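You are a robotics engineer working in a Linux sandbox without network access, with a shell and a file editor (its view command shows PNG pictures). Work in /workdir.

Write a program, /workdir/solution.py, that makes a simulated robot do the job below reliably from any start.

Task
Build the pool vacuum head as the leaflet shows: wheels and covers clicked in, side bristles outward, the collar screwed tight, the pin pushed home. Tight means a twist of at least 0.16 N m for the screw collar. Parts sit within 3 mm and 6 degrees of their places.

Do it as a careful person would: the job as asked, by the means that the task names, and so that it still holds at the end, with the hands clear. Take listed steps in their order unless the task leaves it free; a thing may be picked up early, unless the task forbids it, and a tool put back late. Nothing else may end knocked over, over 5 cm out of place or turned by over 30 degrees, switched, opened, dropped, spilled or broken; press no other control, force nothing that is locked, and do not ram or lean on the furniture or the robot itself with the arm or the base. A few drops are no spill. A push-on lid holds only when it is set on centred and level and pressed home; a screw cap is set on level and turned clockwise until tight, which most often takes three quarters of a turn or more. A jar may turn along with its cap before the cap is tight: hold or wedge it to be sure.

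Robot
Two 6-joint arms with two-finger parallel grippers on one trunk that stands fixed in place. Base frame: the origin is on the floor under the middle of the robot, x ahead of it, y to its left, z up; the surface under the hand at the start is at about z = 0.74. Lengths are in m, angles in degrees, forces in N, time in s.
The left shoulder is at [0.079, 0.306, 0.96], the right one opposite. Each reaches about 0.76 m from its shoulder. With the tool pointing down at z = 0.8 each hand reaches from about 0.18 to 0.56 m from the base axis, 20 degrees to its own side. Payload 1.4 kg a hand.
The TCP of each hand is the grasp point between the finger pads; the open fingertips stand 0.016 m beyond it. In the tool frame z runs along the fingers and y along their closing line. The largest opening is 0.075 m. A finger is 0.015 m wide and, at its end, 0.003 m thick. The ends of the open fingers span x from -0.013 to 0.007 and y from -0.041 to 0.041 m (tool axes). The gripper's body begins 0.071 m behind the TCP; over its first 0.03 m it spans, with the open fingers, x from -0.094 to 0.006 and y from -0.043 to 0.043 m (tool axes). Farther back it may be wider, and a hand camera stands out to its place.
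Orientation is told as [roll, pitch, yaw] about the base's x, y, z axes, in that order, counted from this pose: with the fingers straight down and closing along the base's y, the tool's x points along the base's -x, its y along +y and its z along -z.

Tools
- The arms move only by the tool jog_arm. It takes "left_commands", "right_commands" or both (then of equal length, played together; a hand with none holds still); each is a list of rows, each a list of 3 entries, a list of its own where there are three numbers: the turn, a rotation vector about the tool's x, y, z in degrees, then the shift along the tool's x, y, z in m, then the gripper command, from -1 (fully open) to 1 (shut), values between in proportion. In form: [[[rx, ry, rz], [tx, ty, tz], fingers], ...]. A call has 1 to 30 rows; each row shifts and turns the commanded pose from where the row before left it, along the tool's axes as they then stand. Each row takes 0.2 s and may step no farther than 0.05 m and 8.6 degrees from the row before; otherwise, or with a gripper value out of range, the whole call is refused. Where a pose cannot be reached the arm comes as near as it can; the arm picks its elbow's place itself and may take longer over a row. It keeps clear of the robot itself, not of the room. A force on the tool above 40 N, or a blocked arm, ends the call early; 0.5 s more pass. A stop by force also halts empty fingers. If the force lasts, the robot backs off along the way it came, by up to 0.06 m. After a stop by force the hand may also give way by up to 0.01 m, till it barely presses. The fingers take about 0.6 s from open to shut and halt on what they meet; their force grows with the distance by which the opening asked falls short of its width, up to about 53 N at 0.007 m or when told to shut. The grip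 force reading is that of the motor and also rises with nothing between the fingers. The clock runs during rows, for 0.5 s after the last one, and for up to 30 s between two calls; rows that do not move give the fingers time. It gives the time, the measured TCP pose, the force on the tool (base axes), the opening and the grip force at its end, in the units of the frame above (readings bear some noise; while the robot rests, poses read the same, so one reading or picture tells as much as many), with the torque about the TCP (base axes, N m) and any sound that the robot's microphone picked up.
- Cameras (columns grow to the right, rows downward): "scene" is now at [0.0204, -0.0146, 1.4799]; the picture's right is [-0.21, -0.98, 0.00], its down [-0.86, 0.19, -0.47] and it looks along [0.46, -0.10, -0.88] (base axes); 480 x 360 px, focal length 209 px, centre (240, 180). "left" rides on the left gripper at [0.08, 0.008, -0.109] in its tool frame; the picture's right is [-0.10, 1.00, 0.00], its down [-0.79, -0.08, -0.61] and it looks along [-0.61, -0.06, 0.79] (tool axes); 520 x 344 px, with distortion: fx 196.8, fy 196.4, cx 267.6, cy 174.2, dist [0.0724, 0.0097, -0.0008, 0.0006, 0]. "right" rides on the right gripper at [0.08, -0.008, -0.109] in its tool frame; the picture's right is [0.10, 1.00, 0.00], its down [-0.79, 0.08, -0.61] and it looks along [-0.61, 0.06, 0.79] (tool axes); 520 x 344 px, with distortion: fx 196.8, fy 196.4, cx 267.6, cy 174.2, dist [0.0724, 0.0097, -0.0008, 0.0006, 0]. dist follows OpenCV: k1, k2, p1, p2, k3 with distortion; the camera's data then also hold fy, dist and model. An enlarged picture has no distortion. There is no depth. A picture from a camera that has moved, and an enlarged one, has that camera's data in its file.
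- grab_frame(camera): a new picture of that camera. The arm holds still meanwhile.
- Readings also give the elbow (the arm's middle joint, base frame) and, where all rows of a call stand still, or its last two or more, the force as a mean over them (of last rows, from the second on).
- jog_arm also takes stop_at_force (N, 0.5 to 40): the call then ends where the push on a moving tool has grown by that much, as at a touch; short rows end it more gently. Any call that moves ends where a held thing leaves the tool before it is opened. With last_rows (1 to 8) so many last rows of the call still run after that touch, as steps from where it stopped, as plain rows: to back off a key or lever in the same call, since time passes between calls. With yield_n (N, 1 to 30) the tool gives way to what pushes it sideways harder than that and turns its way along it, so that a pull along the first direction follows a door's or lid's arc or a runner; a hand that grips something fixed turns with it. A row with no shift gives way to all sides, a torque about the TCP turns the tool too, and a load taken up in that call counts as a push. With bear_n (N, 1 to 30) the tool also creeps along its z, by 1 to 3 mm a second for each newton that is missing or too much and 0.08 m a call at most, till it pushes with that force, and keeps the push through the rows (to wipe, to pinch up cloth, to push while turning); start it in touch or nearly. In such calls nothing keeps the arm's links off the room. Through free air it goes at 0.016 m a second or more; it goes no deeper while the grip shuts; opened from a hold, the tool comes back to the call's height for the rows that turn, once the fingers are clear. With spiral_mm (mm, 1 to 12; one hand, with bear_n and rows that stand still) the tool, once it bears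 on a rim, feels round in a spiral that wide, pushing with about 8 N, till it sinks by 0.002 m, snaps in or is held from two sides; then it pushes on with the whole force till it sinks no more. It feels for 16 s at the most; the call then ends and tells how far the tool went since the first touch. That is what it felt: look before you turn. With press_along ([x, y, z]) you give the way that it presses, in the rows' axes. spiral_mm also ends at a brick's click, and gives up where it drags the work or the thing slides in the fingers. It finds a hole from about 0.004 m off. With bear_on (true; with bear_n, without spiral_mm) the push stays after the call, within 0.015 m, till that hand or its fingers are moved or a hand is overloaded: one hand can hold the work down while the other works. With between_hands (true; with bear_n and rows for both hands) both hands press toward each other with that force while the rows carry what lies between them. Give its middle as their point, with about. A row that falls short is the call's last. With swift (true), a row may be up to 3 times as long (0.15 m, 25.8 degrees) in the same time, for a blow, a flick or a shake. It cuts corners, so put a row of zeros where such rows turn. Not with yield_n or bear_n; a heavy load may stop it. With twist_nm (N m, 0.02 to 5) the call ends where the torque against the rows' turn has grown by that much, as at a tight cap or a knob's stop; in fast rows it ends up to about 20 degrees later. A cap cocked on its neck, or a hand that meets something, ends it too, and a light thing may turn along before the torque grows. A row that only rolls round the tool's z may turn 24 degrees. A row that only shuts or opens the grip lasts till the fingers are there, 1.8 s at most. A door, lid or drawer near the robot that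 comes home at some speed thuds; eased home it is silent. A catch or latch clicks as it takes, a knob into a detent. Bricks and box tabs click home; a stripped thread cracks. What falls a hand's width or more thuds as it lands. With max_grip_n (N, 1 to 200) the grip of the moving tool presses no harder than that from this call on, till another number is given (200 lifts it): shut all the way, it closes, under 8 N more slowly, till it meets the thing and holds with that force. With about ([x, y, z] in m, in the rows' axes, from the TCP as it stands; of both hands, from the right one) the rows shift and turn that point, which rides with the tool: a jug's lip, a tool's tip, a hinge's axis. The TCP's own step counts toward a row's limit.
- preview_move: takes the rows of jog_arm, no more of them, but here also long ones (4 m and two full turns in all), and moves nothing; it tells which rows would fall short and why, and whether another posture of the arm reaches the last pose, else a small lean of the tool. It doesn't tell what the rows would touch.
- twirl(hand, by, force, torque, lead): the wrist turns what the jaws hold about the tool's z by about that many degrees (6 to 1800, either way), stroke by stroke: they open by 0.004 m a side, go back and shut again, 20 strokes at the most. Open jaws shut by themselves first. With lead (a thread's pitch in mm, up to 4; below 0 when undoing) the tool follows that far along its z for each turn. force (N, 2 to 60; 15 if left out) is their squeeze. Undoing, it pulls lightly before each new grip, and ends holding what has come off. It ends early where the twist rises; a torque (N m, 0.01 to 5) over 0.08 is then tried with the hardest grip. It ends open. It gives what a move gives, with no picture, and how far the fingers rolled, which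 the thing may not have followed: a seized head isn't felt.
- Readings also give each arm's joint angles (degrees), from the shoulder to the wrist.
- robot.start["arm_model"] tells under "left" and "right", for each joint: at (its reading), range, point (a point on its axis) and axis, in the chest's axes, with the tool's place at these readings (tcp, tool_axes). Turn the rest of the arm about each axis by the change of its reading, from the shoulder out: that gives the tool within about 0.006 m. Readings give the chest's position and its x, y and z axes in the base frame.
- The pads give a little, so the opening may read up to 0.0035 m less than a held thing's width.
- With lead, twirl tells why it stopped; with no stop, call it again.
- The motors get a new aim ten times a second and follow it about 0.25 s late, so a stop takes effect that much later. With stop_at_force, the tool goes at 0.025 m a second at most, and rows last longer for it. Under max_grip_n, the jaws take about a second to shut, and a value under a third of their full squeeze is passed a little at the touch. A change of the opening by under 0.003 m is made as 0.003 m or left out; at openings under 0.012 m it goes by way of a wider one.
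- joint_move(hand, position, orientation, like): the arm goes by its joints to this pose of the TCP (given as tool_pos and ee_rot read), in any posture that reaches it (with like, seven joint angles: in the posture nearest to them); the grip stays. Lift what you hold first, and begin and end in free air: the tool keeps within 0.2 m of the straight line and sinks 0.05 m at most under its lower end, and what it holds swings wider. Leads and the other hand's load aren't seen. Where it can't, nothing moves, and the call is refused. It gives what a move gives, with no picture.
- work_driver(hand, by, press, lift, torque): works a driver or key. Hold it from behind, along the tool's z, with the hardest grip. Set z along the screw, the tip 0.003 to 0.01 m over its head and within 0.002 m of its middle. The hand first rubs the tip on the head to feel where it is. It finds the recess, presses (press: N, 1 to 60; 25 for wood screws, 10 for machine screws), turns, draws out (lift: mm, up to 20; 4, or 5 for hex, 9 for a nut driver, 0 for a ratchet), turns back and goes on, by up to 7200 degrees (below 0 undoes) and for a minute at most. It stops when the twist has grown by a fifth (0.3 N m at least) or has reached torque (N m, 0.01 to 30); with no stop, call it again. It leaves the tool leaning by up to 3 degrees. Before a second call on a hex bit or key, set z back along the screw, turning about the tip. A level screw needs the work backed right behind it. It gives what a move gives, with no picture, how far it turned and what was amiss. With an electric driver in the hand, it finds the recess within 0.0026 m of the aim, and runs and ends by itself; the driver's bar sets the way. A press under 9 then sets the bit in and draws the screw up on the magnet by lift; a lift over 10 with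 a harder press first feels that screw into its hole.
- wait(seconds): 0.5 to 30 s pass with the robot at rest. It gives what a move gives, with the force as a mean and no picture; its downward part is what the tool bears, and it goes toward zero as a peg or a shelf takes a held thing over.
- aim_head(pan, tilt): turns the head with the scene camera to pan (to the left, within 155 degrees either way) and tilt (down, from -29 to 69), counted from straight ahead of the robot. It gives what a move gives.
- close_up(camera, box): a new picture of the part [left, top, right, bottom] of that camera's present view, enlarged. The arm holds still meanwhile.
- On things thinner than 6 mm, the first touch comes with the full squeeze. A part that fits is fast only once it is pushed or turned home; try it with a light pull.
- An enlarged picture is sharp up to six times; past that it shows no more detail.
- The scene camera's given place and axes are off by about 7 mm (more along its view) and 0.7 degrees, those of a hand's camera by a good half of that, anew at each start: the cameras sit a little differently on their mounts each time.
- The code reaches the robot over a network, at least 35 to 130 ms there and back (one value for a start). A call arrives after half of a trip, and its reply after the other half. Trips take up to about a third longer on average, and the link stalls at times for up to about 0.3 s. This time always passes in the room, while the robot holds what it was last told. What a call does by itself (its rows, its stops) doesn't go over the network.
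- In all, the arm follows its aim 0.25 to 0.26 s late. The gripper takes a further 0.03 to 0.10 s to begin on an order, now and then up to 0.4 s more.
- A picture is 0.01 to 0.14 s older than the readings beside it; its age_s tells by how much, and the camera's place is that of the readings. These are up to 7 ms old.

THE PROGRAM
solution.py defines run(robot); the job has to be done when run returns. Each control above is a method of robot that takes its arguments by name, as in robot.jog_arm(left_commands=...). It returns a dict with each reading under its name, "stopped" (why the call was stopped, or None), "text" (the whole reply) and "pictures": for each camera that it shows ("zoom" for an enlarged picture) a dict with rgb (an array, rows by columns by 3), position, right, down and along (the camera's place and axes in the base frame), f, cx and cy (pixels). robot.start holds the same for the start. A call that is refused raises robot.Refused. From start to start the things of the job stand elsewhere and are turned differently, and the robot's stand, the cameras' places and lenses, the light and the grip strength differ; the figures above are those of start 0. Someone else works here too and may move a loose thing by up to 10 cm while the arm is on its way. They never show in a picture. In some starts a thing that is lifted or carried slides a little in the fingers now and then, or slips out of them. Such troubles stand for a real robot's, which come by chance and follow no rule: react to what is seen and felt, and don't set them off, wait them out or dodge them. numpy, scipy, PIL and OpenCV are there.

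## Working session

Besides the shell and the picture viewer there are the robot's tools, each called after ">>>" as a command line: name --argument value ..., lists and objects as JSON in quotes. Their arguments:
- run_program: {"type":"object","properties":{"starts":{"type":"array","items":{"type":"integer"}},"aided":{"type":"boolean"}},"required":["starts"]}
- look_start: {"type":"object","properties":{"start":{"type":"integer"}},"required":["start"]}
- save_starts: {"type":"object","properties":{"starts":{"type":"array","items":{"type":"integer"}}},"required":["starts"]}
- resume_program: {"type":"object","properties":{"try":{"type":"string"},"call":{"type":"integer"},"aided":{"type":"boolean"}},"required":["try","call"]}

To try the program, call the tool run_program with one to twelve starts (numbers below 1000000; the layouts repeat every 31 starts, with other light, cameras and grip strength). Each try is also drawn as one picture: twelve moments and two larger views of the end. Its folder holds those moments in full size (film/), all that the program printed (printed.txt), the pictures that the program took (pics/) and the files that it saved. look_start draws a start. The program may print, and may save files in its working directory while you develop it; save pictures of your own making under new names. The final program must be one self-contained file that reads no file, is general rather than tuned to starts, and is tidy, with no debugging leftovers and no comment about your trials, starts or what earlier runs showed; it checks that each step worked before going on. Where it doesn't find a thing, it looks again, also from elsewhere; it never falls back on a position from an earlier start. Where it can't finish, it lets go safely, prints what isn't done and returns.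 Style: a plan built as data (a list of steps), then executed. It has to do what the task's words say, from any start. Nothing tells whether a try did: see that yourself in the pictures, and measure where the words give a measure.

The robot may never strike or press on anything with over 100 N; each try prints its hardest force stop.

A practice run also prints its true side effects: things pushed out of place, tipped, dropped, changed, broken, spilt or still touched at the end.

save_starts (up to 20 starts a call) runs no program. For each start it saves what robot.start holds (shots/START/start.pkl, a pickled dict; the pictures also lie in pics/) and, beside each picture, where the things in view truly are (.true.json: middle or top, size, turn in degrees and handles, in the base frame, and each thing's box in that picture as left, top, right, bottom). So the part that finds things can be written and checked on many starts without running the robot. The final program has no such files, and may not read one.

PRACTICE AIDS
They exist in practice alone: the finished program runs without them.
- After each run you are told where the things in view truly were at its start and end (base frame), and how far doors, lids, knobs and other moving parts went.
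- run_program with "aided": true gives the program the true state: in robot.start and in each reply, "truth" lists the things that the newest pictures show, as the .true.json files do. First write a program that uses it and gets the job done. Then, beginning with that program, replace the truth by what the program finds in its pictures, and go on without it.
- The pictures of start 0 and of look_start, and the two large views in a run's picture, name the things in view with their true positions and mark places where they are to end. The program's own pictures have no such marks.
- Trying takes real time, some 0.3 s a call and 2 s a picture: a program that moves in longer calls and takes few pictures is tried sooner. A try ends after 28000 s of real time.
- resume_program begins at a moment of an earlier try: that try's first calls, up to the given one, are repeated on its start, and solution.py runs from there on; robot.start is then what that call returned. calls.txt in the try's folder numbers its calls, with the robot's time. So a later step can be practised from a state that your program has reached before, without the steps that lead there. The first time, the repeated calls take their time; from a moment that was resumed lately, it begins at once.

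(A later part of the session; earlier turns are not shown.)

```bash
cd /workdir && ls && wc -l src/*.py dev/hooks.py dev/main2.py && cat tools/build.py dev/main2.py dev/hooks.py
```

```text
dev
pics
runs
shots
solution.py
src
start0
tmp
tools
   185 src/a_geometry.py
   276 src/b_models.py
   305 src/c_vision.py
   314 src/d_arm.py
   178 src/e_bench.py
   220 src/f_plan.py
   412 src/g_job.py
   126 src/h_steps.py
    65 dev/hooks.py
     2 dev/main2.py
  2083 total
"""build.py [main file] [state.pkl]: development build; build.py final: the clean one."""
import sys,glob,os,base64,re
os.chdir('/workdir')
src=''.join(open(f).read() for f in sorted(glob.glob('src/*.py')))
if sys.argv[1]=='final':
    src=''.join(l for l in src.splitlines(True) if not l.rstrip().endswith('# DEV'))
else:
    src+=open('dev/hooks.py').read()
    if len(sys.argv)>2: src+='STATE = pickle.loads(__import__("base64").b64decode(%r))\n'%base64.b64encode(open(sys.argv[2],'rb').read())
    src+=open(sys.argv[1]).read()
open('solution.py','w').write(src); compile(src,'solution.py','exec'); print(len(src.splitlines()),'lines')
def run(robot):
    dev_run(robot, state=globals().get('STATE'))


import pickle, time, traceback, os
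np.set_printoptions(precision=1, suppress=True, linewidth=220)
DEV = dict(moves=[], fits=[], decks=[], t=0, n=0, keys=set(), log=None, calls=0)
def note(*a):
    if DEV['log'] is None: DEV['log'] = open('log.txt', 'w')
    print('%4d %5.0f' % (DEV['calls'], DEV['t']), *a, file=DEV['log'], flush=True)
def dev_reply(arm, r):
    DEV['t'] = r['time']
    new = set(r) - DEV['keys']; DEV['keys'] |= set(r)
    if new and len(new) < 6: note('KEYS', {k: str(r[k])[:150] for k in new})
    if r.get('stopped'): note('STOPPED', r['stopped'], '|', r['text'][:300].replace('\n', ' '))
def dev_move(arm, path, way, peak):
    DEV['moves'].append(dict(t=DEV['t'], side=arm.side, q0=path[0], goal=path[-1], q=arm.q, aim=peak, way=way, load=arm.load))
def dev_pic(pic): return dict(jpg=cv2.imencode('.jpg', pic.rgb, [1, 95])[1], f=pic.f, c=pic.centre, cam=pic.T, d=pic.distance)
def dev_deck(bench, pics, hand, reach):
    w = DEV['w']; K = {id(k.shape): k.name for k in PARTS}
    DEV['decks'].append(dict(n=DEV['n'] + 1, t=DEV['t'], pics=[dev_pic(p) for p in pics], tool=hand[0][1], w=w.arm.opening, held=[(K[id(s)], T) for s, T in hand[1:]], reach=reach, deck=bench.deck, side=w.arm.side,
                             fitted=[(t.kind.name, t.T) for t in bench.fitted], q=w.arm.q, strain=w.arm.strain, mount=w.arm.mount, load=w.arm.load))
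def dev_fit(stage, name, q, T, pic=None, shape=None, others=(), extra=None):
    if pic is None: return
    DEV['n'] += 1; os.makedirs('ov', exist_ok=True); im = pic.rgb.copy()
    for p in visible(shape, T, pic, others, 6)[1]: cv2.circle(im, tuple(np.round(p * 16).astype(int)), 8, (255, 0, 0), -1, cv2.LINE_AA, 4)
    cv2.putText(im, '%d %s %s %s' % (DEV['n'], stage, name, np.round(q, 2).tolist()), (3, 14), 0, .5, (0, 255, 0), 1)
    cv2.imwrite('ov/%03d_%s_%s.jpg' % (DEV['n'], stage, name), im[..., ::-1])
    if stage != 'deck': note('   fit', DEV['n'], stage, name, np.round(q, 2).tolist(), T[:3, 3] * 1e3)
    if stage in ('inspect', 'held', 'seated'):
        DEV['fits'].append(dict(n=DEV['n'], stage=stage, name=name, q=q, T=T, jpg=cv2.imencode('.jpg', pic.rgb, [1, 93])[1], f=pic.f, c=pic.centre, cam=pic.T, tool=others[0][1], w=DEV['w'].arm.opening, deck=DEV['w'].bench.deck, extra=extra))
class Counting:
    def __init__(s, robot): s.r = robot; s.start = robot.start; s.Refused = robot.Refused
    def __getattr__(s, k):
        def f(**kw):
            DEV['calls'] += 1
            return getattr(s.r, k)(**kw)
        return f
def dev_state(w, name, step):
    S = dict(calls=DEV['calls'], step=step, arms=[{k: getattr(a, k) for k in ('aim', 'q', 'mount', 'fingers', 'load', 'opening', 'strain')} | dict(cal=a.calibration.values, views=a.calibration.views, fr=(a.friction.terms, a.friction.spread)) for a in w.arms],
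             arm=w.arm and w.arm.side, deck=w.bench.deck, middle=w.bench.middle, loose=[(t.kind.name, t.T) for t in w.bench.loose], fitted=[(t.kind.name, t.T) for t in w.bench.fitted],
             start={k: v for k, v in DEV['start'].items() if k not in ('pictures', 'text', 'truth')} | dict(pictures={k: dict(v, rgb=v['rgb'].shape) for k, v in DEV['start']['pictures'].items()}))
    os.makedirs('state', exist_ok=True); pickle.dump(S, open('state/%s.pkl' % name, 'wb')); note('STATE', name)
def dev_restore(robot, S):
    now = robot.start; st = S['start']; robot.start = DEV['start'] = dict(st, pictures={k: dict(v, rgb=np.zeros(v['rgb'], np.uint8)) for k, v in st['pictures'].items()})
    w = DEV['w'] = Job(robot); K = {k.name: k for k in PARTS + [TRAY, STAND]}
    for a, s in zip(w.arms, S['arms']):
        for k in ('aim', 'q', 'mount', 'fingers', 'load', 'opening', 'strain'): setattr(a, k, s[k])
        a.calibration.use(s['cal']); a.calibration.views = s['views']; a.friction.terms, a.friction.spread = s['fr']
        if a.side == S['arm']: w.arm = a
    b = w.bench; b.deck, b.middle = S['deck'], S['middle']; b.loose = [Thing(K[n], T) for n, T in S['loose']]; b.fitted = [Thing(K[n], T) for n, T in S['fitted']]
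    DEV['calls'] = S['calls']; w.step = S['step']
    return w
def dev_save():
    pickle.dump(dict(moves=DEV['moves'], fits=DEV['fits'], decks=DEV['decks']), open('data.pkl', 'wb'))
def dev_run(robot, first=0, last=99, state=None):
    robot = Counting(robot); DEV['start'] = robot.start
    w = DEV['w'] = dev_restore(robot, state) if state else Job(robot)
    try:
        for i, (name, *step) in enumerate(plan()):
            if i < (state['step'] + 1 if state else first) and (state or i) or i > last: continue
            trouble = w.attempt(*step)
            if trouble: print('FAILED', name, repr(trouble)); break
            dev_state(w, '%02d' % i, i)
    except Exception as e:
        note(traceback.format_exc()); print(repr(e))
    dev_save()
```

```bash
cd /workdir && cat src/a_geometry.py src/b_models.py
```

```text
from contextlib import suppress
from dataclasses import dataclass, replace
from functools import lru_cache

import cv2
import numpy as np
from scipy.optimize import least_squares
from scipy.spatial import ConvexHull
from scipy.spatial.transform import Rotation

MM = 1e-3
DEG = np.pi / 180
TABLE = 0.74
UP = np.array([0.0, 0.0, 1.0])
DOWN = np.diag([-1.0, 1.0, -1.0])


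# ---------------------------------------------------------------- geometry

def rot(v):
    """The rotation matrix of a rotation vector."""
    a = np.sqrt(v[0] ** 2 + v[1] ** 2 + v[2] ** 2) + 1e-12
    K = np.array([[0, -v[2], v[1]], [v[2], 0, -v[0]], [-v[1], v[0], 0]]) / a
    return np.eye(3) + np.sin(a) * K + (1 - np.cos(a)) * K @ K


def rx(a):
    return rot((a, 0, 0))


def ry(a):
    return rot((0, a, 0))


def rz(a):
    return rot((0, 0, a))


def rotvec(R):
    return Rotation.from_matrix(R).as_rotvec()


def angle(R):
    return np.arccos(np.clip((np.trace(R) - 1) / 2, -1, 1))


def turn_onto(a, b):
    """The least rotation that takes direction a to direction b."""
    v = np.cross(a, b)
    return rot(unit(v) * np.arctan2(norm(v), np.dot(a, b)))


def norm(v):
    return float(np.linalg.norm(v))


def unit(v):
    return np.asarray(v) / (norm(v) + 1e-12)


def pose(p=(0, 0, 0), R=None):
    T = np.eye(4)
    T[:3, 3] = p
    if R is not None:
        T[:3, :3] = R
    return T


def inv(T):
    return pose(-T[:3, :3].T @ T[:3, 3], T[:3, :3].T)


def shifted(T, d):
    return pose(T[:3, 3] + d, T[:3, :3])


def turned(T, R):
    """The pose T turned about its own origin by R, given in the outer frame."""
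    return pose(T[:3, 3], R @ T[:3, :3])


def apply(T, P):
    return P @ T[:3, :3].T + T[:3, 3]


def offset(A, B):
    """Shift and turn, in the outer frame, that take pose A to pose B."""
    return np.r_[B[:3, 3] - A[:3, 3], rotvec(B[:3, :3] @ A[:3, :3].T)]


def moved(T, x):
    return pose(T[:3, 3] + x[:3], rot(x[3:]) @ T[:3, :3])


def circle(n, start=0.0):
    a = (np.arange(n) + start) * 2 * np.pi / n
    return np.c_[np.cos(a), np.sin(a)]


def grid(*axes):
    return np.stack(np.meshgrid(*axes, indexing='ij'), -1).reshape(-1, len(axes))


AXES = {'z': np.eye(3), 'x': np.eye(3)[[2, 0, 1]], 'y': np.eye(3)[[1, 2, 0]]}


class Shape:
    """Convex solids, which hide what is behind them, and the edges that a picture shows. Built in mm."""

    def __init__(self):
        self.corners, self.planes, self.lines, self.rims, self.barrels = [], [], [], [], []

    def solid(self, points):
        points = np.array(points, float) * MM
        planes = ConvexHull(points).equations
        self.corners.append(points)
        self.planes.append(planes[np.unique(planes.round(6), axis=0, return_index=True)[1]].astype(np.float32))

    def path(self, points):
        points = np.array(points, float) * MM
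        self.lines += zip(points, points[1:])

    def loop(self, points):
        self.path([*points, points[0]])

    def prism(self, outline, axis, lo, hi, edges=True):
        a, b = (np.array([[u, v, w] for u, v in outline], float) @ AXES[axis].T for w in (lo, hi))
        self.solid(np.r_[a, b])
        if edges:
            self.loop(a)
            self.loop(b)
            self.lines += zip(a * MM, b * MM)

    def box(self, x, y, z, edges=True):
        self.prism([(x[0], y[0]), (x[1], y[0]), (x[1], y[1]), (x[0], y[1])], 'z', *z, edges)

    def rim(self, r, height, axis='z', at=(0, 0)):
        self.rims.append((AXES[axis], np.array([*at, height]) * MM, r * MM))

    def drum(self, r, lo, hi, axis='z', at=(0, 0), rims=(0, 1), bore=0):
        """A cylinder, or a tube where a bore is given."""
        ring = circle(16)
        if bore:
            for a, b in zip(ring, np.roll(ring, 1, 0)):
                self.prism(np.array([a * r, b * r, b * bore * 1.02, a * bore * 1.02]) + at, axis, lo, hi, False)
        else:
            self.prism(ring * r + at, axis, lo, hi, False)
        for i in rims:
            self.rim(r, (lo, hi)[i], axis, at)
        self.barrels.append((AXES[axis], np.array(at) * MM, r * MM, lo * MM, hi * MM))

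    def samples(self, eye, gap):
        """Points on the edges and on the outlines of round sides as seen from eye, and their tangents."""
        lines, points, tangents = list(self.lines), [], []
        for A, at, r, lo, hi in self.barrels:
            e = (eye @ A)[:2] - at
            for side in (-1, 1):
                a = np.arctan2(e[1], e[0]) + side * np.arccos(r / max(norm(e), r * 1.001))
                c = at + r * np.array([np.cos(a), np.sin(a)])
                lines.append((A @ [*c, lo], A @ [*c, hi]))
        a, b = np.array(lines).transpose(1, 0, 2)
        length = np.linalg.norm(b - a, axis=1)
        n = np.floor(length / gap + 0.37).astype(int)
        i = np.repeat(np.arange(len(n)), n)
        t = (np.arange(n.sum()) - np.repeat(np.cumsum(n) - n, n) + 0.5) / n[i]
        points.append(a[i] + t[:, None] * (b - a)[i])
        tangents.append((b - a)[i] / length[i, None])
        for A, centre, r in self.rims:
            c = circle(max(6, int(2 * np.pi * r / gap)), 0.3)
            points.append((centre + r * c @ np.eye(3)[:2]) @ A.T)
            tangents.append(c @ [[0, 1, 0], [-1, 0, 0]] @ A.T)
        return np.vstack(points), np.vstack(tangents)

    def hides(self, P, eye, grow=-0.12 * MM):
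        """Which of the points P a solid, grown by so much, hides from eye."""
        if not len(P) or not self.planes:
            return np.zeros(len(P), bool)
        E = np.vstack(self.planes) - np.float32([0, 0, 0, grow])
        first = np.cumsum([0] + [len(e) for e in self.planes[:-1]])
        a = E[:, :3] @ P.T.astype(np.float32) + E[:, 3:]
        b = (E[:, :3] @ eye.astype(np.float32) + E[:, 3])[:, None]
        t = a / np.where(a == b, np.float32(1e-9), a - b)
        enter = np.maximum.reduceat(np.where(a > 0, np.where(b > 0, 9, t), 0), first)
        leave = np.minimum.reduceat(np.where(b > 0, t, 1), first)
        return (enter < leave).any(0)


# ---------------------------------------------------------------- the things, in mm

PLATE = 16 * MM
SIGNS = (-1, 1)
CORNERS = [(1, 1), (1, -1), (-1, 1), (-1, -1)]


def oblong(x, y, half_x, half_y, z):
    return [(x + a * half_x, y + b * half_y, z) for a, b in ((-1, -1), (1, -1), (1, 1), (-1, 1))]


def wall(shape, axis, inner, side, span, thick, high, bevel):
    """A wall along an axis, from `inner` outward to that side, with a lead-in on its inner top edge."""
    outer = inner + side * thick
    section = [(inner, 0), (outer, 0), (outer, high), (inner + side * bevel, high), (inner, high - 1.5 * bevel)]
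    shape.prism(section if axis == 'x' else [(v, u) for u, v in section], axis, *span)


def plate_shape():
    s = Shape()
    s.loop(oblong(0, 0, 75, 180, 0))
    s.box((-75, 75), (-180, 180), (-5.6, 0), False)
    for a, b in CORNERS:
        s.loop(oblong(36 * a, 134 * b, 21.5, 8.5, 0))
    return s


def deck_shape():
    s = plate_shape()
    s.loop(oblong(0, 0, 75, 180, -5.6))
    for a, b in CORNERS:
        x, slot, frame = 36 * a, 134 * b, 77 * b
        for c in SIGNS:
            wall(s, 'x', slot + 17.2 * c, c, (x - 8.05, x + 8.05), 4.25, 10.6, 1.6)
            for d in SIGNS:
                wall(s, 'y', x + 3.8 * d, d, (slot + 8.9 * c, slot + 17.4 * c), 4.25, 10.6, 1.6)
            wall(s, 'x', frame + 27.4 * c, c, (x - 18.7, x + 18.7), 3.3, 5, 1.3)
            wall(s, 'y', x + 15.4 * c, c, (frame - 27.4, frame + 27.4), 3.3, 5, 1.3)
    for c in SIGNS:
        s.box((-22, 22), (169 * c - 1.95, 169 * c + 1.95), (0, 17.2))
        s.box((54 + 11.67 * c, 54 + 14.17 * c), (-12.3, 12.3), (0, 15.6))
        s.rim(4.4, 5.9 * c, 'y', (34.2, 54))
    s.box((43.2, 64.8), (-5.9, 5.9), (0, 43.85))
    s.box((48.4, 59.6), (18.7, 22.25), (0, 39.65))
    s.drum(21.85, 0, 16, rims=(0,))
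    s.drum(22.1, 16, 29.7, rims=(1,))
    s.drum(21.85, 29.7, 32.6, rims=(1,))
    s.drum(16.45, 32.6, 45.5)
    s.prism(circle(16) * 15.3, 'z', 45.5, 47.1, False)
    s.rim(15.3, 47.1)
    s.rim(13.3, 47.1)
    return s


def wheel_shape():
    s = Shape()
    s.drum(20, -5.85, 5.85, 'y')
    s.prism(circle(16) * 18.8, 'y', -7.06, 7.06, False)
    s.drum(3.5, -17.4, 17.4, 'y')
    for c in SIGNS:
        s.rim(15.9, 7.06 * c, 'y')
        s.rim(18.8, 7.06 * c, 'y')
    return s


def block_shape(x, y, z):
    s = Shape()
    s.box((-x, x), (-y, y), (-z, z))
    return s


def weight_shape():
    s = block_shape(14.8, 26.8, 8.45)
    for c in SIGNS:
        s.path([(4.8 * c, -10, 8.45), (4.8 * c, 10, 8.45)])
    return s


def brush_shape():
    s = block_shape(28.5, 8.33, 11.84)
    s.box((-25.55, 25.55), (8.33, 21.2), (-8.5, 1.5))
    return s


def ring_shape():
    s = Shape()
    s.drum(21.5, -1.8, 1.8, bore=16.93)
    for c in SIGNS:
        s.rim(16.93, 1.8 * c)
    return s


def swivel_shape():
    s = Shape()
    s.drum(21.3, -29, -27)
    s.drum(19.2, -27, 27, rims=(0,))
    s.prism(circle(16) * 18.3, 'z', 27, 29, False)
    s.rim(18.3, 29)
    s.rim(15.9, 29)
    return s


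def collar_shape():
    s = Shape()
    s.drum(27.5, -11.9, 11.9)
    s.rim(19.9, 11.9)
    return s


def fork_shape():
    s = Shape()
    s.drum(14, -8.5, 62)
    s.rim(11.3, 62)
    s.box((-10.8, 10.8), (-12.3, 12.3), (-16.7, -8.5))
    for c in SIGNS:
        s.box((-10.8, 10.8), (6.5 * c, 12.3 * c), (-62, -16.7))
        s.rim(4.35, 12.3 * c, 'y', (-27.7, 0))
    return s


def pin_shape():
    s = block_shape(7.6, 9.5, 7.6)
    s.drum(3.9, 9.5, 38, 'y', rims=(0,))
    s.rim(2.4, 39.5, 'y')
    return s


def stand_shape():
    s = Shape()
    s.box((-27, 27), (-27, 27), (0, 3))
    s.box((-30, 30), (-9, 9), (3, 14))
    return s


def tray_shape():
    s = Shape()
    s.box((-135, 135), (-26, 26), (0, 3))
    for x in (-100, -33, 33, 100):
        s.box((x - 19, x + 19), (-11, 11), (3, 9))
    return s


def finger_shape(opening):
    """The fingers in the tool frame: their solids, and their outline as the hand's camera sees it."""
    s = Shape()
    knuckle = [(8.2, 0, -12.3), (8.2, 7.4, -12.3), (-29, 0, -12.3), (-29, 4, -12.3)]
    for c in SIGNS:
        def placed(points):
            return [(x, c * (opening / MM / 2 + thick), z) for x, thick, z in points]
        s.solid(placed([(7, 0, 16), (7.8, 2.6, 15.7), (-3.5, 0, 16), (-3.5, 2.6, 15.7), *knuckle]))
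        s.solid(placed([(8.5, 22, -47.6), (8.5, 1, -66), (8.5, 22, -66), (-60, 2, -47), (-60, 12, -66), *knuckle]))
        s.path(placed([(-45.4, 2.1, -30), (-16.1, 0.1, 1.7), (-3.45, 0.1, 15.9), (7, 0.1, 16), (7.8, 2.58, 15.7),
                       (8.2, 7.42, -12.3), (8.5, 22, -47.6)]))
    return s


def hand_shape(opening):
    s = finger_shape(opening)
    s.box((-94, 8), (-47, 47), (-135, -66), False)
    return s


def spins(axis, degrees):
    return [rot(np.eye(3)['xyz'.index(axis)] * a * DEG) for a in degrees]


def seat(x, y, z, yaw=0):
    return pose(np.array([x, y, z]) * MM, rz(yaw * DEG))


@dataclass
class Pinch:
    """A way to hold a part: the fingertips' place and the tool's axes in the part's frame."""
    tool: np.ndarray
    width: float
    cost: float
    fits: bool


def pinches(at, width, headings, leans=range(-30, 51, 10), cost=0.0, fits=True, frame=np.eye(3)):
    """Holds from above at that point, closing along the y of each heading; `fits` if they serve at the seat."""
    return [Pinch(pose(np.array(at) * MM, frame @ rz(h * DEG) @ ry(-a * DEG) @ DOWN) @ pose(-FINGERTIPS),
                  width * MM, cost, fits) for h in headings for a in leans]


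@dataclass(eq=False)
class Kind:
    name: str
    shape: Shape
    tone: str
    period: int                                         # yaw after which it looks the same; 0 if round
    plain: float                                        # the rating at which a picture plainly shows it
    pinches: list = ()
    seats: list = ()                                    # its places in the deck's frame
    gates: tuple = ()                                   # mm before the seat at which it must be lined up
    pushes: tuple = (6,)                                # N with which it is pushed home, in turn
    clicks: bool = False
    squeeze: float = 50
    same: list = (np.eye(3),)                           # turns that leave it as it is
    either: list = None                                 # those of them that the hand may have at the seat
    rests: list = (np.eye(3),)                          # the ways it can lie
    inward: tuple = (0, 0, -1)
    steady: int = 1                                     # how many of them it may be set down in
    floor: float = 0.0                                  # the height of what it lies on at first
    short: float = 0                                    # mm before the seat at which it is let go
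    weight: float = 0.2
    aim: float = 1.5                                    # mm by which the fingers may miss their place on it
    slack: float = 0.8                                  # mm by which it may be out of line at the first gate
    zoom: float = 2.2

    @property
    def nose(self):
        """How far, in mm, its leading end is from its origin."""
        return (np.vstack(self.shape.corners) @ self.inward).max() / MM

    def top(self, T):
        return apply(T, np.vstack(self.shape.corners))[:, 2].max()

    def bottom(self, T):
        return apply(T, np.vstack(self.shape.corners))[:, 2].min()

    def lying(self, R, x, y, floor=None):
        floor = self.floor if floor is None else floor
        return pose((x, y, TABLE + floor - (np.vstack(self.shape.corners) @ R[2]).min()), R)

    def settled(self, T):
        """The pose T, tilted to the nearest of the ways to lie."""
        up = T[2, :3]
        rests = [S @ R[2] for R in self.rests for S in self.same]
        return turned(T, turn_onto(T[:3, :3] @ max(rests, key=lambda rest: rest @ up), UP))

    def like(self, T, other):
        """Of the poses that look the same as T, the one turned most like the other."""
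        twins = HALF if self.period == 180 and len(self.same) == 1 else self.same
        return pose(T[:3, 3], min((T[:3, :3] @ S for S in twins), key=lambda R: angle(R.T @ other[:3, :3])))

    def guesses(self, x, y, step=15):
        return [self.lying(rz(a * DEG) @ R, x, y) for i, R in enumerate(self.rests)
                for a in range(0, 360 if i else max(1, self.period), step)]


FINGERTIPS = np.array([1.5, 0, 11]) * MM
ROUND, HALF = spins('z', range(0, 360, 15)), spins('z', (0, 180))

DECK = Kind('deck', deck_shape(), 'blue', 360, 1.3, floor=PLATE - 5.6 * MM)
DECK_PLATE = plate_shape()
TRAY = Kind('tray', tray_shape(), 'card', 180, 1.3)
STAND = Kind('stand', stand_shape(), 'card', 180, 1.1)
WHEEL = Kind('wheel', wheel_shape(), 'white', 180, 0.95,
             pinches((0, 0, 15), 14.1, [0]) + pinches((0, 0, 0), 40, [90], range(-90, 91, 10), 1, False),
             [seat(36 * a, 134 * b, 4.3) for a, b in CORNERS], gates=(26.5, 10), pushes=(10, 20), clicks=True, slack=1.1,
             same=[S @ H for S in spins('y', range(0, 360, 15)) for H in HALF], either=HALF,
             rests=[np.eye(3), rx(56 * DEG)])
WEIGHT = Kind('weight', weight_shape(), 'grey', 180, 1.35,
              pinches((0, 0, 5.5), 29.6, [90]) + pinches((0, 0, 5.5), 53.6, [0], cost=1),
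              [seat(36 * a, 77 * b, 8.45) for a, b in CORNERS], gates=(5,), weight=2.2, same=HALF)
COVER = Kind('cover', block_shape(18.4, 30.5, 7.5), 'yellow', 180, 1.5,
             pinches((0, 0, 3.5), 36.8, [90]) + pinches((0, 0, 3.5), 61, [0], cost=1.5),
             [seat(36 * a, 77 * b, 12.5) for a, b in CORNERS], gates=(12,), pushes=(10, 20), clicks=True,
             squeeze=40, same=HALF)
BRUSH = Kind('brush', brush_shape(), 'dark', 360, 1.45,
             pinches((0, 0, 4), 57, [90, 270]) + pinches((0, 0, 9.5), 16.7, [0, 180], cost=0.7),
             [seat(0, 169, 11.84), seat(0, -169, 11.84, 180)], gates=(17.2,), pushes=(10, 18))
RING = Kind('ring', ring_shape(), 'red', 0, 1.4, pinches((0, 0, 3), 43, [0], range(-20, 41, 10)),
            [seat(0, 0, 34.4)], gates=(14.5,), pushes=(), squeeze=10, same=ROUND, short=3.5, aim=0.8, floor=14 * MM)
SWIVEL = Kind('swivel', swivel_shape(), 'white', 0, 0.95, pinches((0, 0, 12), 38.4, [0]),
              [seat(0, 0, 65.2)], gates=(11,), squeeze=30, same=ROUND)
COLLAR = Kind('collar', collar_shape(), 'dark', 0, 1.45, pinches((0, 0, 3), 55, [0], range(-10, 41, 10)),
              [seat(0, 0, 29.3)], gates=(77, 56, 12), pushes=(4,), squeeze=30, same=ROUND, short=4)
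FORK = Kind('fork', fork_shape(), 'white', 180, 0.85, pinches((0, 0, 30), 28, range(0, 360, 15)),
            [seat(54, 0, 62)], gates=(44, 15.6), zoom=1.7)
PIN = Kind('pin', pin_shape(), 'orange', 360, 1.4, pinches((0, -2, 2), 15.2, [90, 270], range(-50, 51, 10)),
           [seat(54, -21.8, 34.2)], gates=(30, 24), pushes=(), inward=(0, 1, 0), short=8)
PARTS = [WHEEL, WEIGHT, COVER, BRUSH, RING, SWIVEL, COLLAR, FORK, PIN]
```

```bash
cd /workdir && python tools/build.py dev/main2.py && cat src/c_vision.py
```

```text
2083 lines


# ---------------------------------------------------------------- pictures

def ramp(v, lo, hi):
    return np.clip((v - lo) / (hi - lo), 0, 1)


def given_pose(shot):
    axes = np.array([shot['right'], shot['down'], shot['along']]).T
    return pose(shot['position'], Rotation.from_matrix(axes).as_matrix())


class Picture:
    """A picture without distortion, taken from pose T, of things about `distance` away."""

    def __init__(self, shot, T, distance):
        self.rgb, self.f, self.T, self.distance = shot['rgb'], shot['f'], T, distance
        self.centre = np.array([shot['cx'], shot['cy']]) - 0.5
        self.size = np.array(self.rgb.shape[1::-1])
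        self.image = cv2.GaussianBlur(self.rgb.astype(np.float32), (0, 0), 0.7)
        self.maps = {}

    def pixels(self, C):
        return C[..., :2] / np.maximum(C[..., 2:], 1e-3) * self.f + self.centre

    def project(self, P):
        return self.pixels(apply(inv(self.T), P))

    def rays(self, u):
        return np.concatenate([(u - self.centre) / self.f, np.ones_like(u[..., :1])], -1) @ self.T[:3, :3].T

    def on_plane(self, u, point, normal=UP):
        rays = self.rays(u)
        return self.T[:3, 3] + rays * (np.dot(point - self.T[:3, 3], normal) / (rays @ normal))[..., None]

    def ground(self, z):
        """For every pixel, the point at that height which it shows; far away where it looks over it."""
        rays = self.rays(np.dstack(np.meshgrid(*(np.arange(n, dtype=float) for n in self.size))))
        return self.T[:3, 3] + rays * ((z - self.T[2, 3]) / np.minimum(rays[..., 2:], -0.01))

    def scale(self, point):
        """Pixels to the metre at that point."""
        return self.f / max(0.08, self.T[:3, 2] @ (point - self.T[:3, 3]))

    def grain(self):
        """Two maps that tell the direction of edges: cosine and sine of twice its angle, faded where there is none."""
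        if 'grain' not in self.maps:
            soft = cv2.GaussianBlur(np.sqrt(self.image + 4) * 16, (0, 0), 0.9)
            gx, gy = cv2.Sobel(soft, -1, 1, 0) / 8, cv2.Sobel(soft, -1, 0, 1) / 8
            xx, yy, xy = (gx * gx).sum(2), (gy * gy).sum(2), (gx * gy).sum(2)
            self.maps['grain'] = (xx - yy) / (xx + yy + 30), 2 * xy / (xx + yy + 30)
        return self.maps['grain']

    def tone(self, name):
        """How well each pixel has the named colour (0 to 1), taking the table around it as a neutral grey."""
        if name not in self.maps:
            if 'relative' not in self.maps:
                small = cv2.resize(self.rgb, None, fx=0.125, fy=0.125, interpolation=cv2.INTER_AREA)
                plain = (np.ptp(small, axis=2) < 0.22 * small.max(2)) & (small.max(2) > 70)
                small[~plain] = np.median(small[plain], 0) if plain.any() else 150
                ground = cv2.medianBlur(small, min(99, int(0.008 * self.f / self.distance) * 2 + 1))
                ground = cv2.resize(cv2.blur(ground.astype(np.float32), (3, 3)), tuple(self.size))
                r, g, b = cv2.split(np.log(self.image + 10) - np.log(ground + 10))
                self.maps['relative'] = g, r - g, g - b
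            self.maps[name] = TONES[name](*self.maps['relative']).astype(np.float32)
        return self.maps[name]

    def cover(self, shape, T):
        """The pixels that the shape's solids cover."""
        mask = np.zeros(self.rgb.shape[:2], np.uint8)
        for corners in shape.corners:
            u = np.clip(self.project(apply(T, corners)), -4000, 4000)
            cv2.fillConvexPoly(mask, cv2.convexHull(np.round(u * 16).astype(np.int32)), 1, shift=4)
        return mask


def neutral(red, yellow):
    return ramp(np.hypot(red, yellow), 0.35, 0.2)


TONES = {
    'blue': lambda light, red, yellow: ramp(-red - yellow, 0.35, 0.7),
    'yellow': lambda light, red, yellow: ramp(yellow - red, 0.3, 0.55) * ramp(red, 0.6, 0.45),
    'orange': lambda light, red, yellow: ramp(red, 0.38, 0.55) * ramp(yellow - 0.5 * red, -0.1, 0.1),
    'red': lambda light, red, yellow: ramp(red, 0.5, 0.8) * ramp(yellow - 0.5 * red, 0.1, -0.1),
    'card': lambda light, red, yellow: ramp(red + yellow, 0.3, 0.5) * ramp(red, 0.6, 0.45) * ramp(yellow, 1.0, 0.8),
    'white': lambda light, red, yellow: ramp(light, 0.03, 0.25) * neutral(red, yellow),
    'grey': lambda light, red, yellow: ramp(-red - yellow, 0.025, 0.065) * neutral(red, yellow) * ramp(light, -1.4, -1),
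    'dark': lambda light, red, yellow: ramp(-light - 2 * yellow, 0.3, 0.7) * ramp(red, 0.5, 0.3),
}


def visible(shape, T, pic, others=(), gap=5):
    """Edge points of the shape at T that the picture shows, gap pixels apart: points, pixels and normals there."""
    eye, M = apply(inv(T), pic.T[:3, 3]), inv(pic.T) @ T
    P, tangent = shape.samples(eye, gap / pic.scale(T[:3, 3]))
    C = apply(M, P)
    u = pic.pixels(C)
    i = np.flatnonzero((C[:, 2] > 0.02) & (u > 3).all(1) & (u < pic.size - 4).all(1))
    for other, at in others:
        i = i[~other.hides(apply(inv(at) @ T, P[i]), apply(inv(at), pic.T[:3, 3]), 0.6 * MM)]
    i = i[~shape.hides(P[i], eye)]
    t = (pic.pixels(C[i] + 1e-4 * tangent[i] @ M[:3, :3].T) - u[i]) * C[i, 2:] / (1e-4 * pic.f)
    length = np.linalg.norm(t, axis=1)
    keep = length > 0.2
    return P[i[keep]], u[i[keep]], t[keep, ::-1] * [-1, 1] / length[keep, None]


def read(image, u):
    return image[tuple(np.clip(np.round(u).astype(int), 0, np.array(image.shape[1::-1]) - 1).T[::-1])]


def window_sum(image, u, weights, reach):
    """For every shift within reach, the weighted sum of the image at the shifted pixels u."""
    if not len(u):
        return np.zeros((2 * reach + 1, 2 * reach + 1), np.float32)
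    u = np.round(u).astype(int)
    lo, hi = u.min(0), u.max(0) + 1
    kernel = np.zeros((hi - lo)[::-1], np.float32)
    np.add.at(kernel, tuple((u - lo).T[::-1]), weights)
    patch = cv2.warpAffine(image, np.float32([[1, 0, reach - lo[0]], [0, 1, reach - lo[1]]]),
                           tuple(hi - lo + 2 * reach), flags=cv2.INTER_NEAREST)
    return cv2.matchTemplate(patch, kernel, cv2.TM_CCORR)


def likeness(shape, tone, T, pic, others=(), reach=0):
    """For every shift within reach: how well the shape's edges, and the colour step at its outline, suit the picture."""
    _, u, n = visible(shape, T, pic, others, 3)
    if len(u) < 8:
        return np.zeros((2, 2 * reach + 1, 2 * reach + 1))
    cos, sin = pic.grain()
    edges = (window_sum(cos, u, n[:, 0] ** 2 - n[:, 1] ** 2, reach) + window_sum(sin, u, 2 * n[:, 0] * n[:, 1], reach))
    mask = pic.cover(shape, T)
    inward = read(mask, u + 2 * n).astype(np.float32) - read(mask, u - 2 * n)
    colour = window_sum(pic.tone(tone), np.r_[u + 2 * n, u - 2 * n], np.r_[inward, -inward], reach)
    return np.array([edges / len(u), colour / max(8, abs(inward).sum())])


def search(shape, tone, guesses, pic, others, reach, normal=UP):
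    """Slides each guessed pose by up to reach (m) in the plane of that normal; gives (score, pose), best first."""
    found = []
    for T in guesses:
        pixels = int(np.ceil(reach * pic.scale(T[:3, 3])))
        fall = np.linspace(-1, 1, 2 * pixels + 1) ** 2
        score = likeness(shape, tone, T, pic, others, pixels).sum(0) - 0.04 * (fall + fall[:, None])
        shift = np.array(np.unravel_index(score.argmax(), score.shape)[::-1]) - pixels
        seen = visible(shape, T, pic, (), 12)[0]
        middle = apply(T, seen.mean(0)) if len(seen) else T[:3, 3]
        found.append((score.max(), shifted(T, pic.on_plane(pic.project(middle) + shift, middle, normal) - middle)))
    return sorted(found, key=lambda f: -f[0])


def edge_marks(image, u, n, reach):
    """The strongest steps of colour along the normals n: their offsets in pixels and their strengths."""
    along = np.arange(-reach - 2, reach + 3, dtype=np.float32)
    steps = []
    for side in (-1.5, 0, 1.5):
        xy = ((u + side * n[:, ::-1] * [1, -1])[:, None] + along[:, None] * n[:, None]).astype(np.float32)
        v = cv2.remap(image, xy, None, cv2.INTER_LINEAR, borderMode=cv2.BORDER_REPLICATE).reshape(*xy.shape[:2], -1)
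        steps.append((v[:, 2:] - v[:, :-2]) * 4 / np.sqrt(v.mean(1, keepdims=True) + 4))
    m = np.linalg.norm(sum(steps) / 3, axis=2) - 0.5 * np.linalg.norm(steps[0] - steps[2], axis=2)
    a, b, c = m[:, :-2], m[:, 1:-1], m[:, 2:]
    peak = np.where((b > a) & (b >= c) & (b > 1.6), b, 0)
    place = along[2:-2] + np.clip(0.5 * (a - c) / np.minimum(a - 2 * b + c, -1e-6), -0.5, 0.5)
    best = np.argsort(-peak * np.exp(-0.5 * (along[2:-2] / reach) ** 2), axis=1)[:, :4]
    return np.take_along_axis(place, best, 1), np.take_along_axis(peak, best, 1)


def choose_marks(residual, strength, sigma):
    """For each edge point the mark that suits it best: its residual and its weight."""
    weight = strength / (strength + 5) * np.exp(-0.5 * (residual / sigma) ** 2)
    best = weight.argmax(1)[:, None]
    return np.take_along_axis(residual, best, 1)[:, 0], np.take_along_axis(weight, best, 1)[:, 0]


def slopes(pic, T, P, n):
    """The pixels of the shape's points P, and how a shift and a turn of the shape move them along their normals."""
    arms = P @ T[:3, :3].T
    C = apply(inv(pic.T), arms + T[:3, 3])
    g = np.c_[n, -(n * C[:, :2]).sum(1) / C[:, 2]] * (pic.f / C[:, 2:]) @ pic.T[:3, :3].T
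    return pic.pixels(C), np.c_[g, np.cross(arms, g)]


def belief(shift, turn, R=np.eye(3)):
    """The information matrix of a pose that is known to so many mm and degrees along and about the axes R."""
    A = np.kron(np.eye(2), R)
    return A @ np.diag(np.r_[np.ones(3) * shift * MM, np.ones(3) * turn * DEG] ** -2) @ A.T


class Outline:
    """The edges of a shape that some pictures show from about the pose T; with a tone, its silhouette in that tone."""

    def __init__(self, shape, T, pics, others=(), tone=None, gap=5):
        self.views = []
        for pic in pics:
            P, u, n = visible(shape, T, pic, others, gap)
            if tone and len(P):
                mask = pic.cover(shape, T)
                outer = read(mask, u + 2 * n) != read(mask, u - 2 * n)
                P, n = P[outer], n[outer]
            if len(P):
                self.views.append((pic, pic.tone(tone) * 80 + 20 if tone else pic.image, P, n))

    def best(self, starts, info, step, margin, prior=None):
        """The best fit from these starts, and from hops of `step` mm as long as they better it by the margin."""
        best = (starts[0], -1.0)
        for _ in range(5):
            found = max((self.fit(T, info, (3, 1.5, 0.8), prior) for T in starts), key=lambda f: f[1])
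            if found[1] < best[1] + margin:
                break
            best, starts = found, [shifted(found[0], d * step * MM) for d in np.r_[np.eye(3), -np.eye(3)]]
        return best

    def fit(self, T, info, reaches, prior=None):
        """Moves the shape till its edges lie on those of the pictures, which are sought within the reaches (mm)
        in turn. Gives the pose and how well it fits (0 to 1)."""
        prior, quality = T if prior is None else prior, 0.0
        for reach in reaches if self.views else ():
            marks = []
            for pic, image, P, n in self.views:
                u, pixels = pic.project(apply(T, P)), max(2, round(reach * MM * pic.scale(apply(T, P.mean(0)))))
                marks.append((pic, P, u, n, pixels, *edge_marks(image, u, n, pixels)))
            for share in np.geomspace(0.6, 0.25, 5):
                H, b, weights = info.copy(), info @ offset(T, prior), []
                for pic, P, u, n, pixels, place, strength in marks:
                    now, J = slopes(pic, T, P, n)
                    sigma = max(0.7, share * pixels)
                    residual, weight = choose_marks(place - ((now - u) * n).sum(1)[:, None], strength, sigma)
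                    k = weight / (2 * sigma) ** 2
                    H += (J.T * k) @ J
                    b += J.T @ (k * residual)
                    weights.append(weight)
                T = moved(T, np.linalg.solve(H, b))
            quality = np.concatenate(weights).sum() / max(30, sum(map(len, weights)))
        return T, float(quality)


def fit(shape, T, pics, info, others=(), reaches=(3, 1.2, 0.5), prior=None, tone=None):
    """Fits the shape to the pictures, or to a tone in them; what it shows of itself is found anew halfway."""
    prior, half = T if prior is None else prior, (len(reaches) + 1) // 2
    for part in filter(None, (reaches[:half], reaches[half:])):
        T, quality = Outline(shape, T, pics, others, tone).fit(T, info, part, prior)
    return T, quality


def measure(shape, T, pics, info, others, prior=None):
    """Fits the shape to the pictures from about T, taking care not to settle on a neighbouring edge."""
    prior = T if prior is None else prior
    T = Outline(shape, T, pics, others).best([T], info, 2.5, 0.04, prior)[0]
    return fit(shape, T, pics, info, others, (1.2, 0.6), prior)


def blobs(pic, kind, free, count):
    """The pixels in the free part of the picture at which patches of the kind's tone stand out most."""
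    size = (0.05 if kind is DECK else 0.008) * pic.f / pic.distance
    tone = pic.tone(kind.tone) + (0.7 * pic.tone('dark') if kind.tone == 'white' else 0)
    tone = cv2.medianBlur(tone, 5)
    if kind is not DECK:
        tone = cv2.morphologyEx(tone, cv2.MORPH_TOPHAT, np.ones((int(9 * size),) * 2))
    tone = cv2.GaussianBlur(tone * free, (0, 0), size)
    rows, columns = np.nonzero((tone > 0.1) & (tone == cv2.dilate(tone, np.ones((int(size * 2) * 2 + 1,) * 2))))
    peaks = []
    for u in np.c_[columns, rows][np.argsort(-tone[rows, columns])].astype(float):
        if len(peaks) < count and all(norm(u - other) > 2.5 * size for other in peaks):
            peaks.append(u)
    return peaks


def rating(kind, T, quality, pic, others):
    """How plainly the picture shows the thing at T: by the fit, the edges, the outline's colour and the inside's."""
    edges, outline = likeness(kind.shape, kind.tone, T, pic, others).ravel()
    inside = pic.cover(kind.shape, T)
    return float(quality + edges + 0.5 * outline + 0.5 * cv2.mean(pic.tone(kind.tone), inside)[0])


def match(kind, guesses, pic, others, reach, tries=3):
    """The best poses of a thing that lies within reach of one of the guesses: (rating, pose), best first."""
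    found = []
    for _, T in search(kind.shape, kind.tone, guesses, pic, others, reach)[:tries]:
        T, quality = fit(kind.shape, T, [pic], belief((6, 6, 2), (1, 1, 10)), others, (5, 3, 2))
        found.append((rating(kind, T, quality, pic, others), T))
    return sorted(found, key=lambda f: -f[0])


def share_seen(shape, T, pic, others):
    """The share of the shape's edges that neither other things nor the picture's border cut off."""
    eye = apply(inv(T), pic.T[:3, 3])
    points = shape.samples(eye, 4 / pic.scale(T[:3, 3]))[0]
    return len(visible(shape, T, pic, others, 4)[0]) / max(1, (~shape.hides(points, eye)).sum())


def mosaic(robot):
    """The scene camera's view of the table, enlarged piece by piece and matched in brightness."""
    robot.aim_head(pan=0, tilt=60)
    whole = robot.grab_frame(camera='scene')['pictures']['scene']['rgb'].astype(np.float32)
    height, width = whole.shape[0] // 4, whole.shape[1] // 4
    shots, tiles = [], []
    for top, left in grid(np.arange(2) * height + whole.shape[0] * 5 // 18, np.arange(4) * width).tolist():
        shots.append(robot.close_up(camera='scene', box=[left, top, left + width, top + height])['pictures']['zoom'])
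        small = cv2.resize(shots[-1]['rgb'], (width, height), interpolation=cv2.INTER_AREA)
        gain = np.median((whole[top:top + height, left:left + width] + 5) / (small + 5.0), (0, 1))
        tiles.append(np.clip(shots[-1]['rgb'] * gain, 0, 255).astype(np.uint8))
    shot = dict(shots[0], rgb=np.vstack([np.hstack(tiles[:4]), np.hstack(tiles[4:])]))
    return Picture(shot, given_pose(shot), (shot['position'][2] - TABLE) * 1.15)
```

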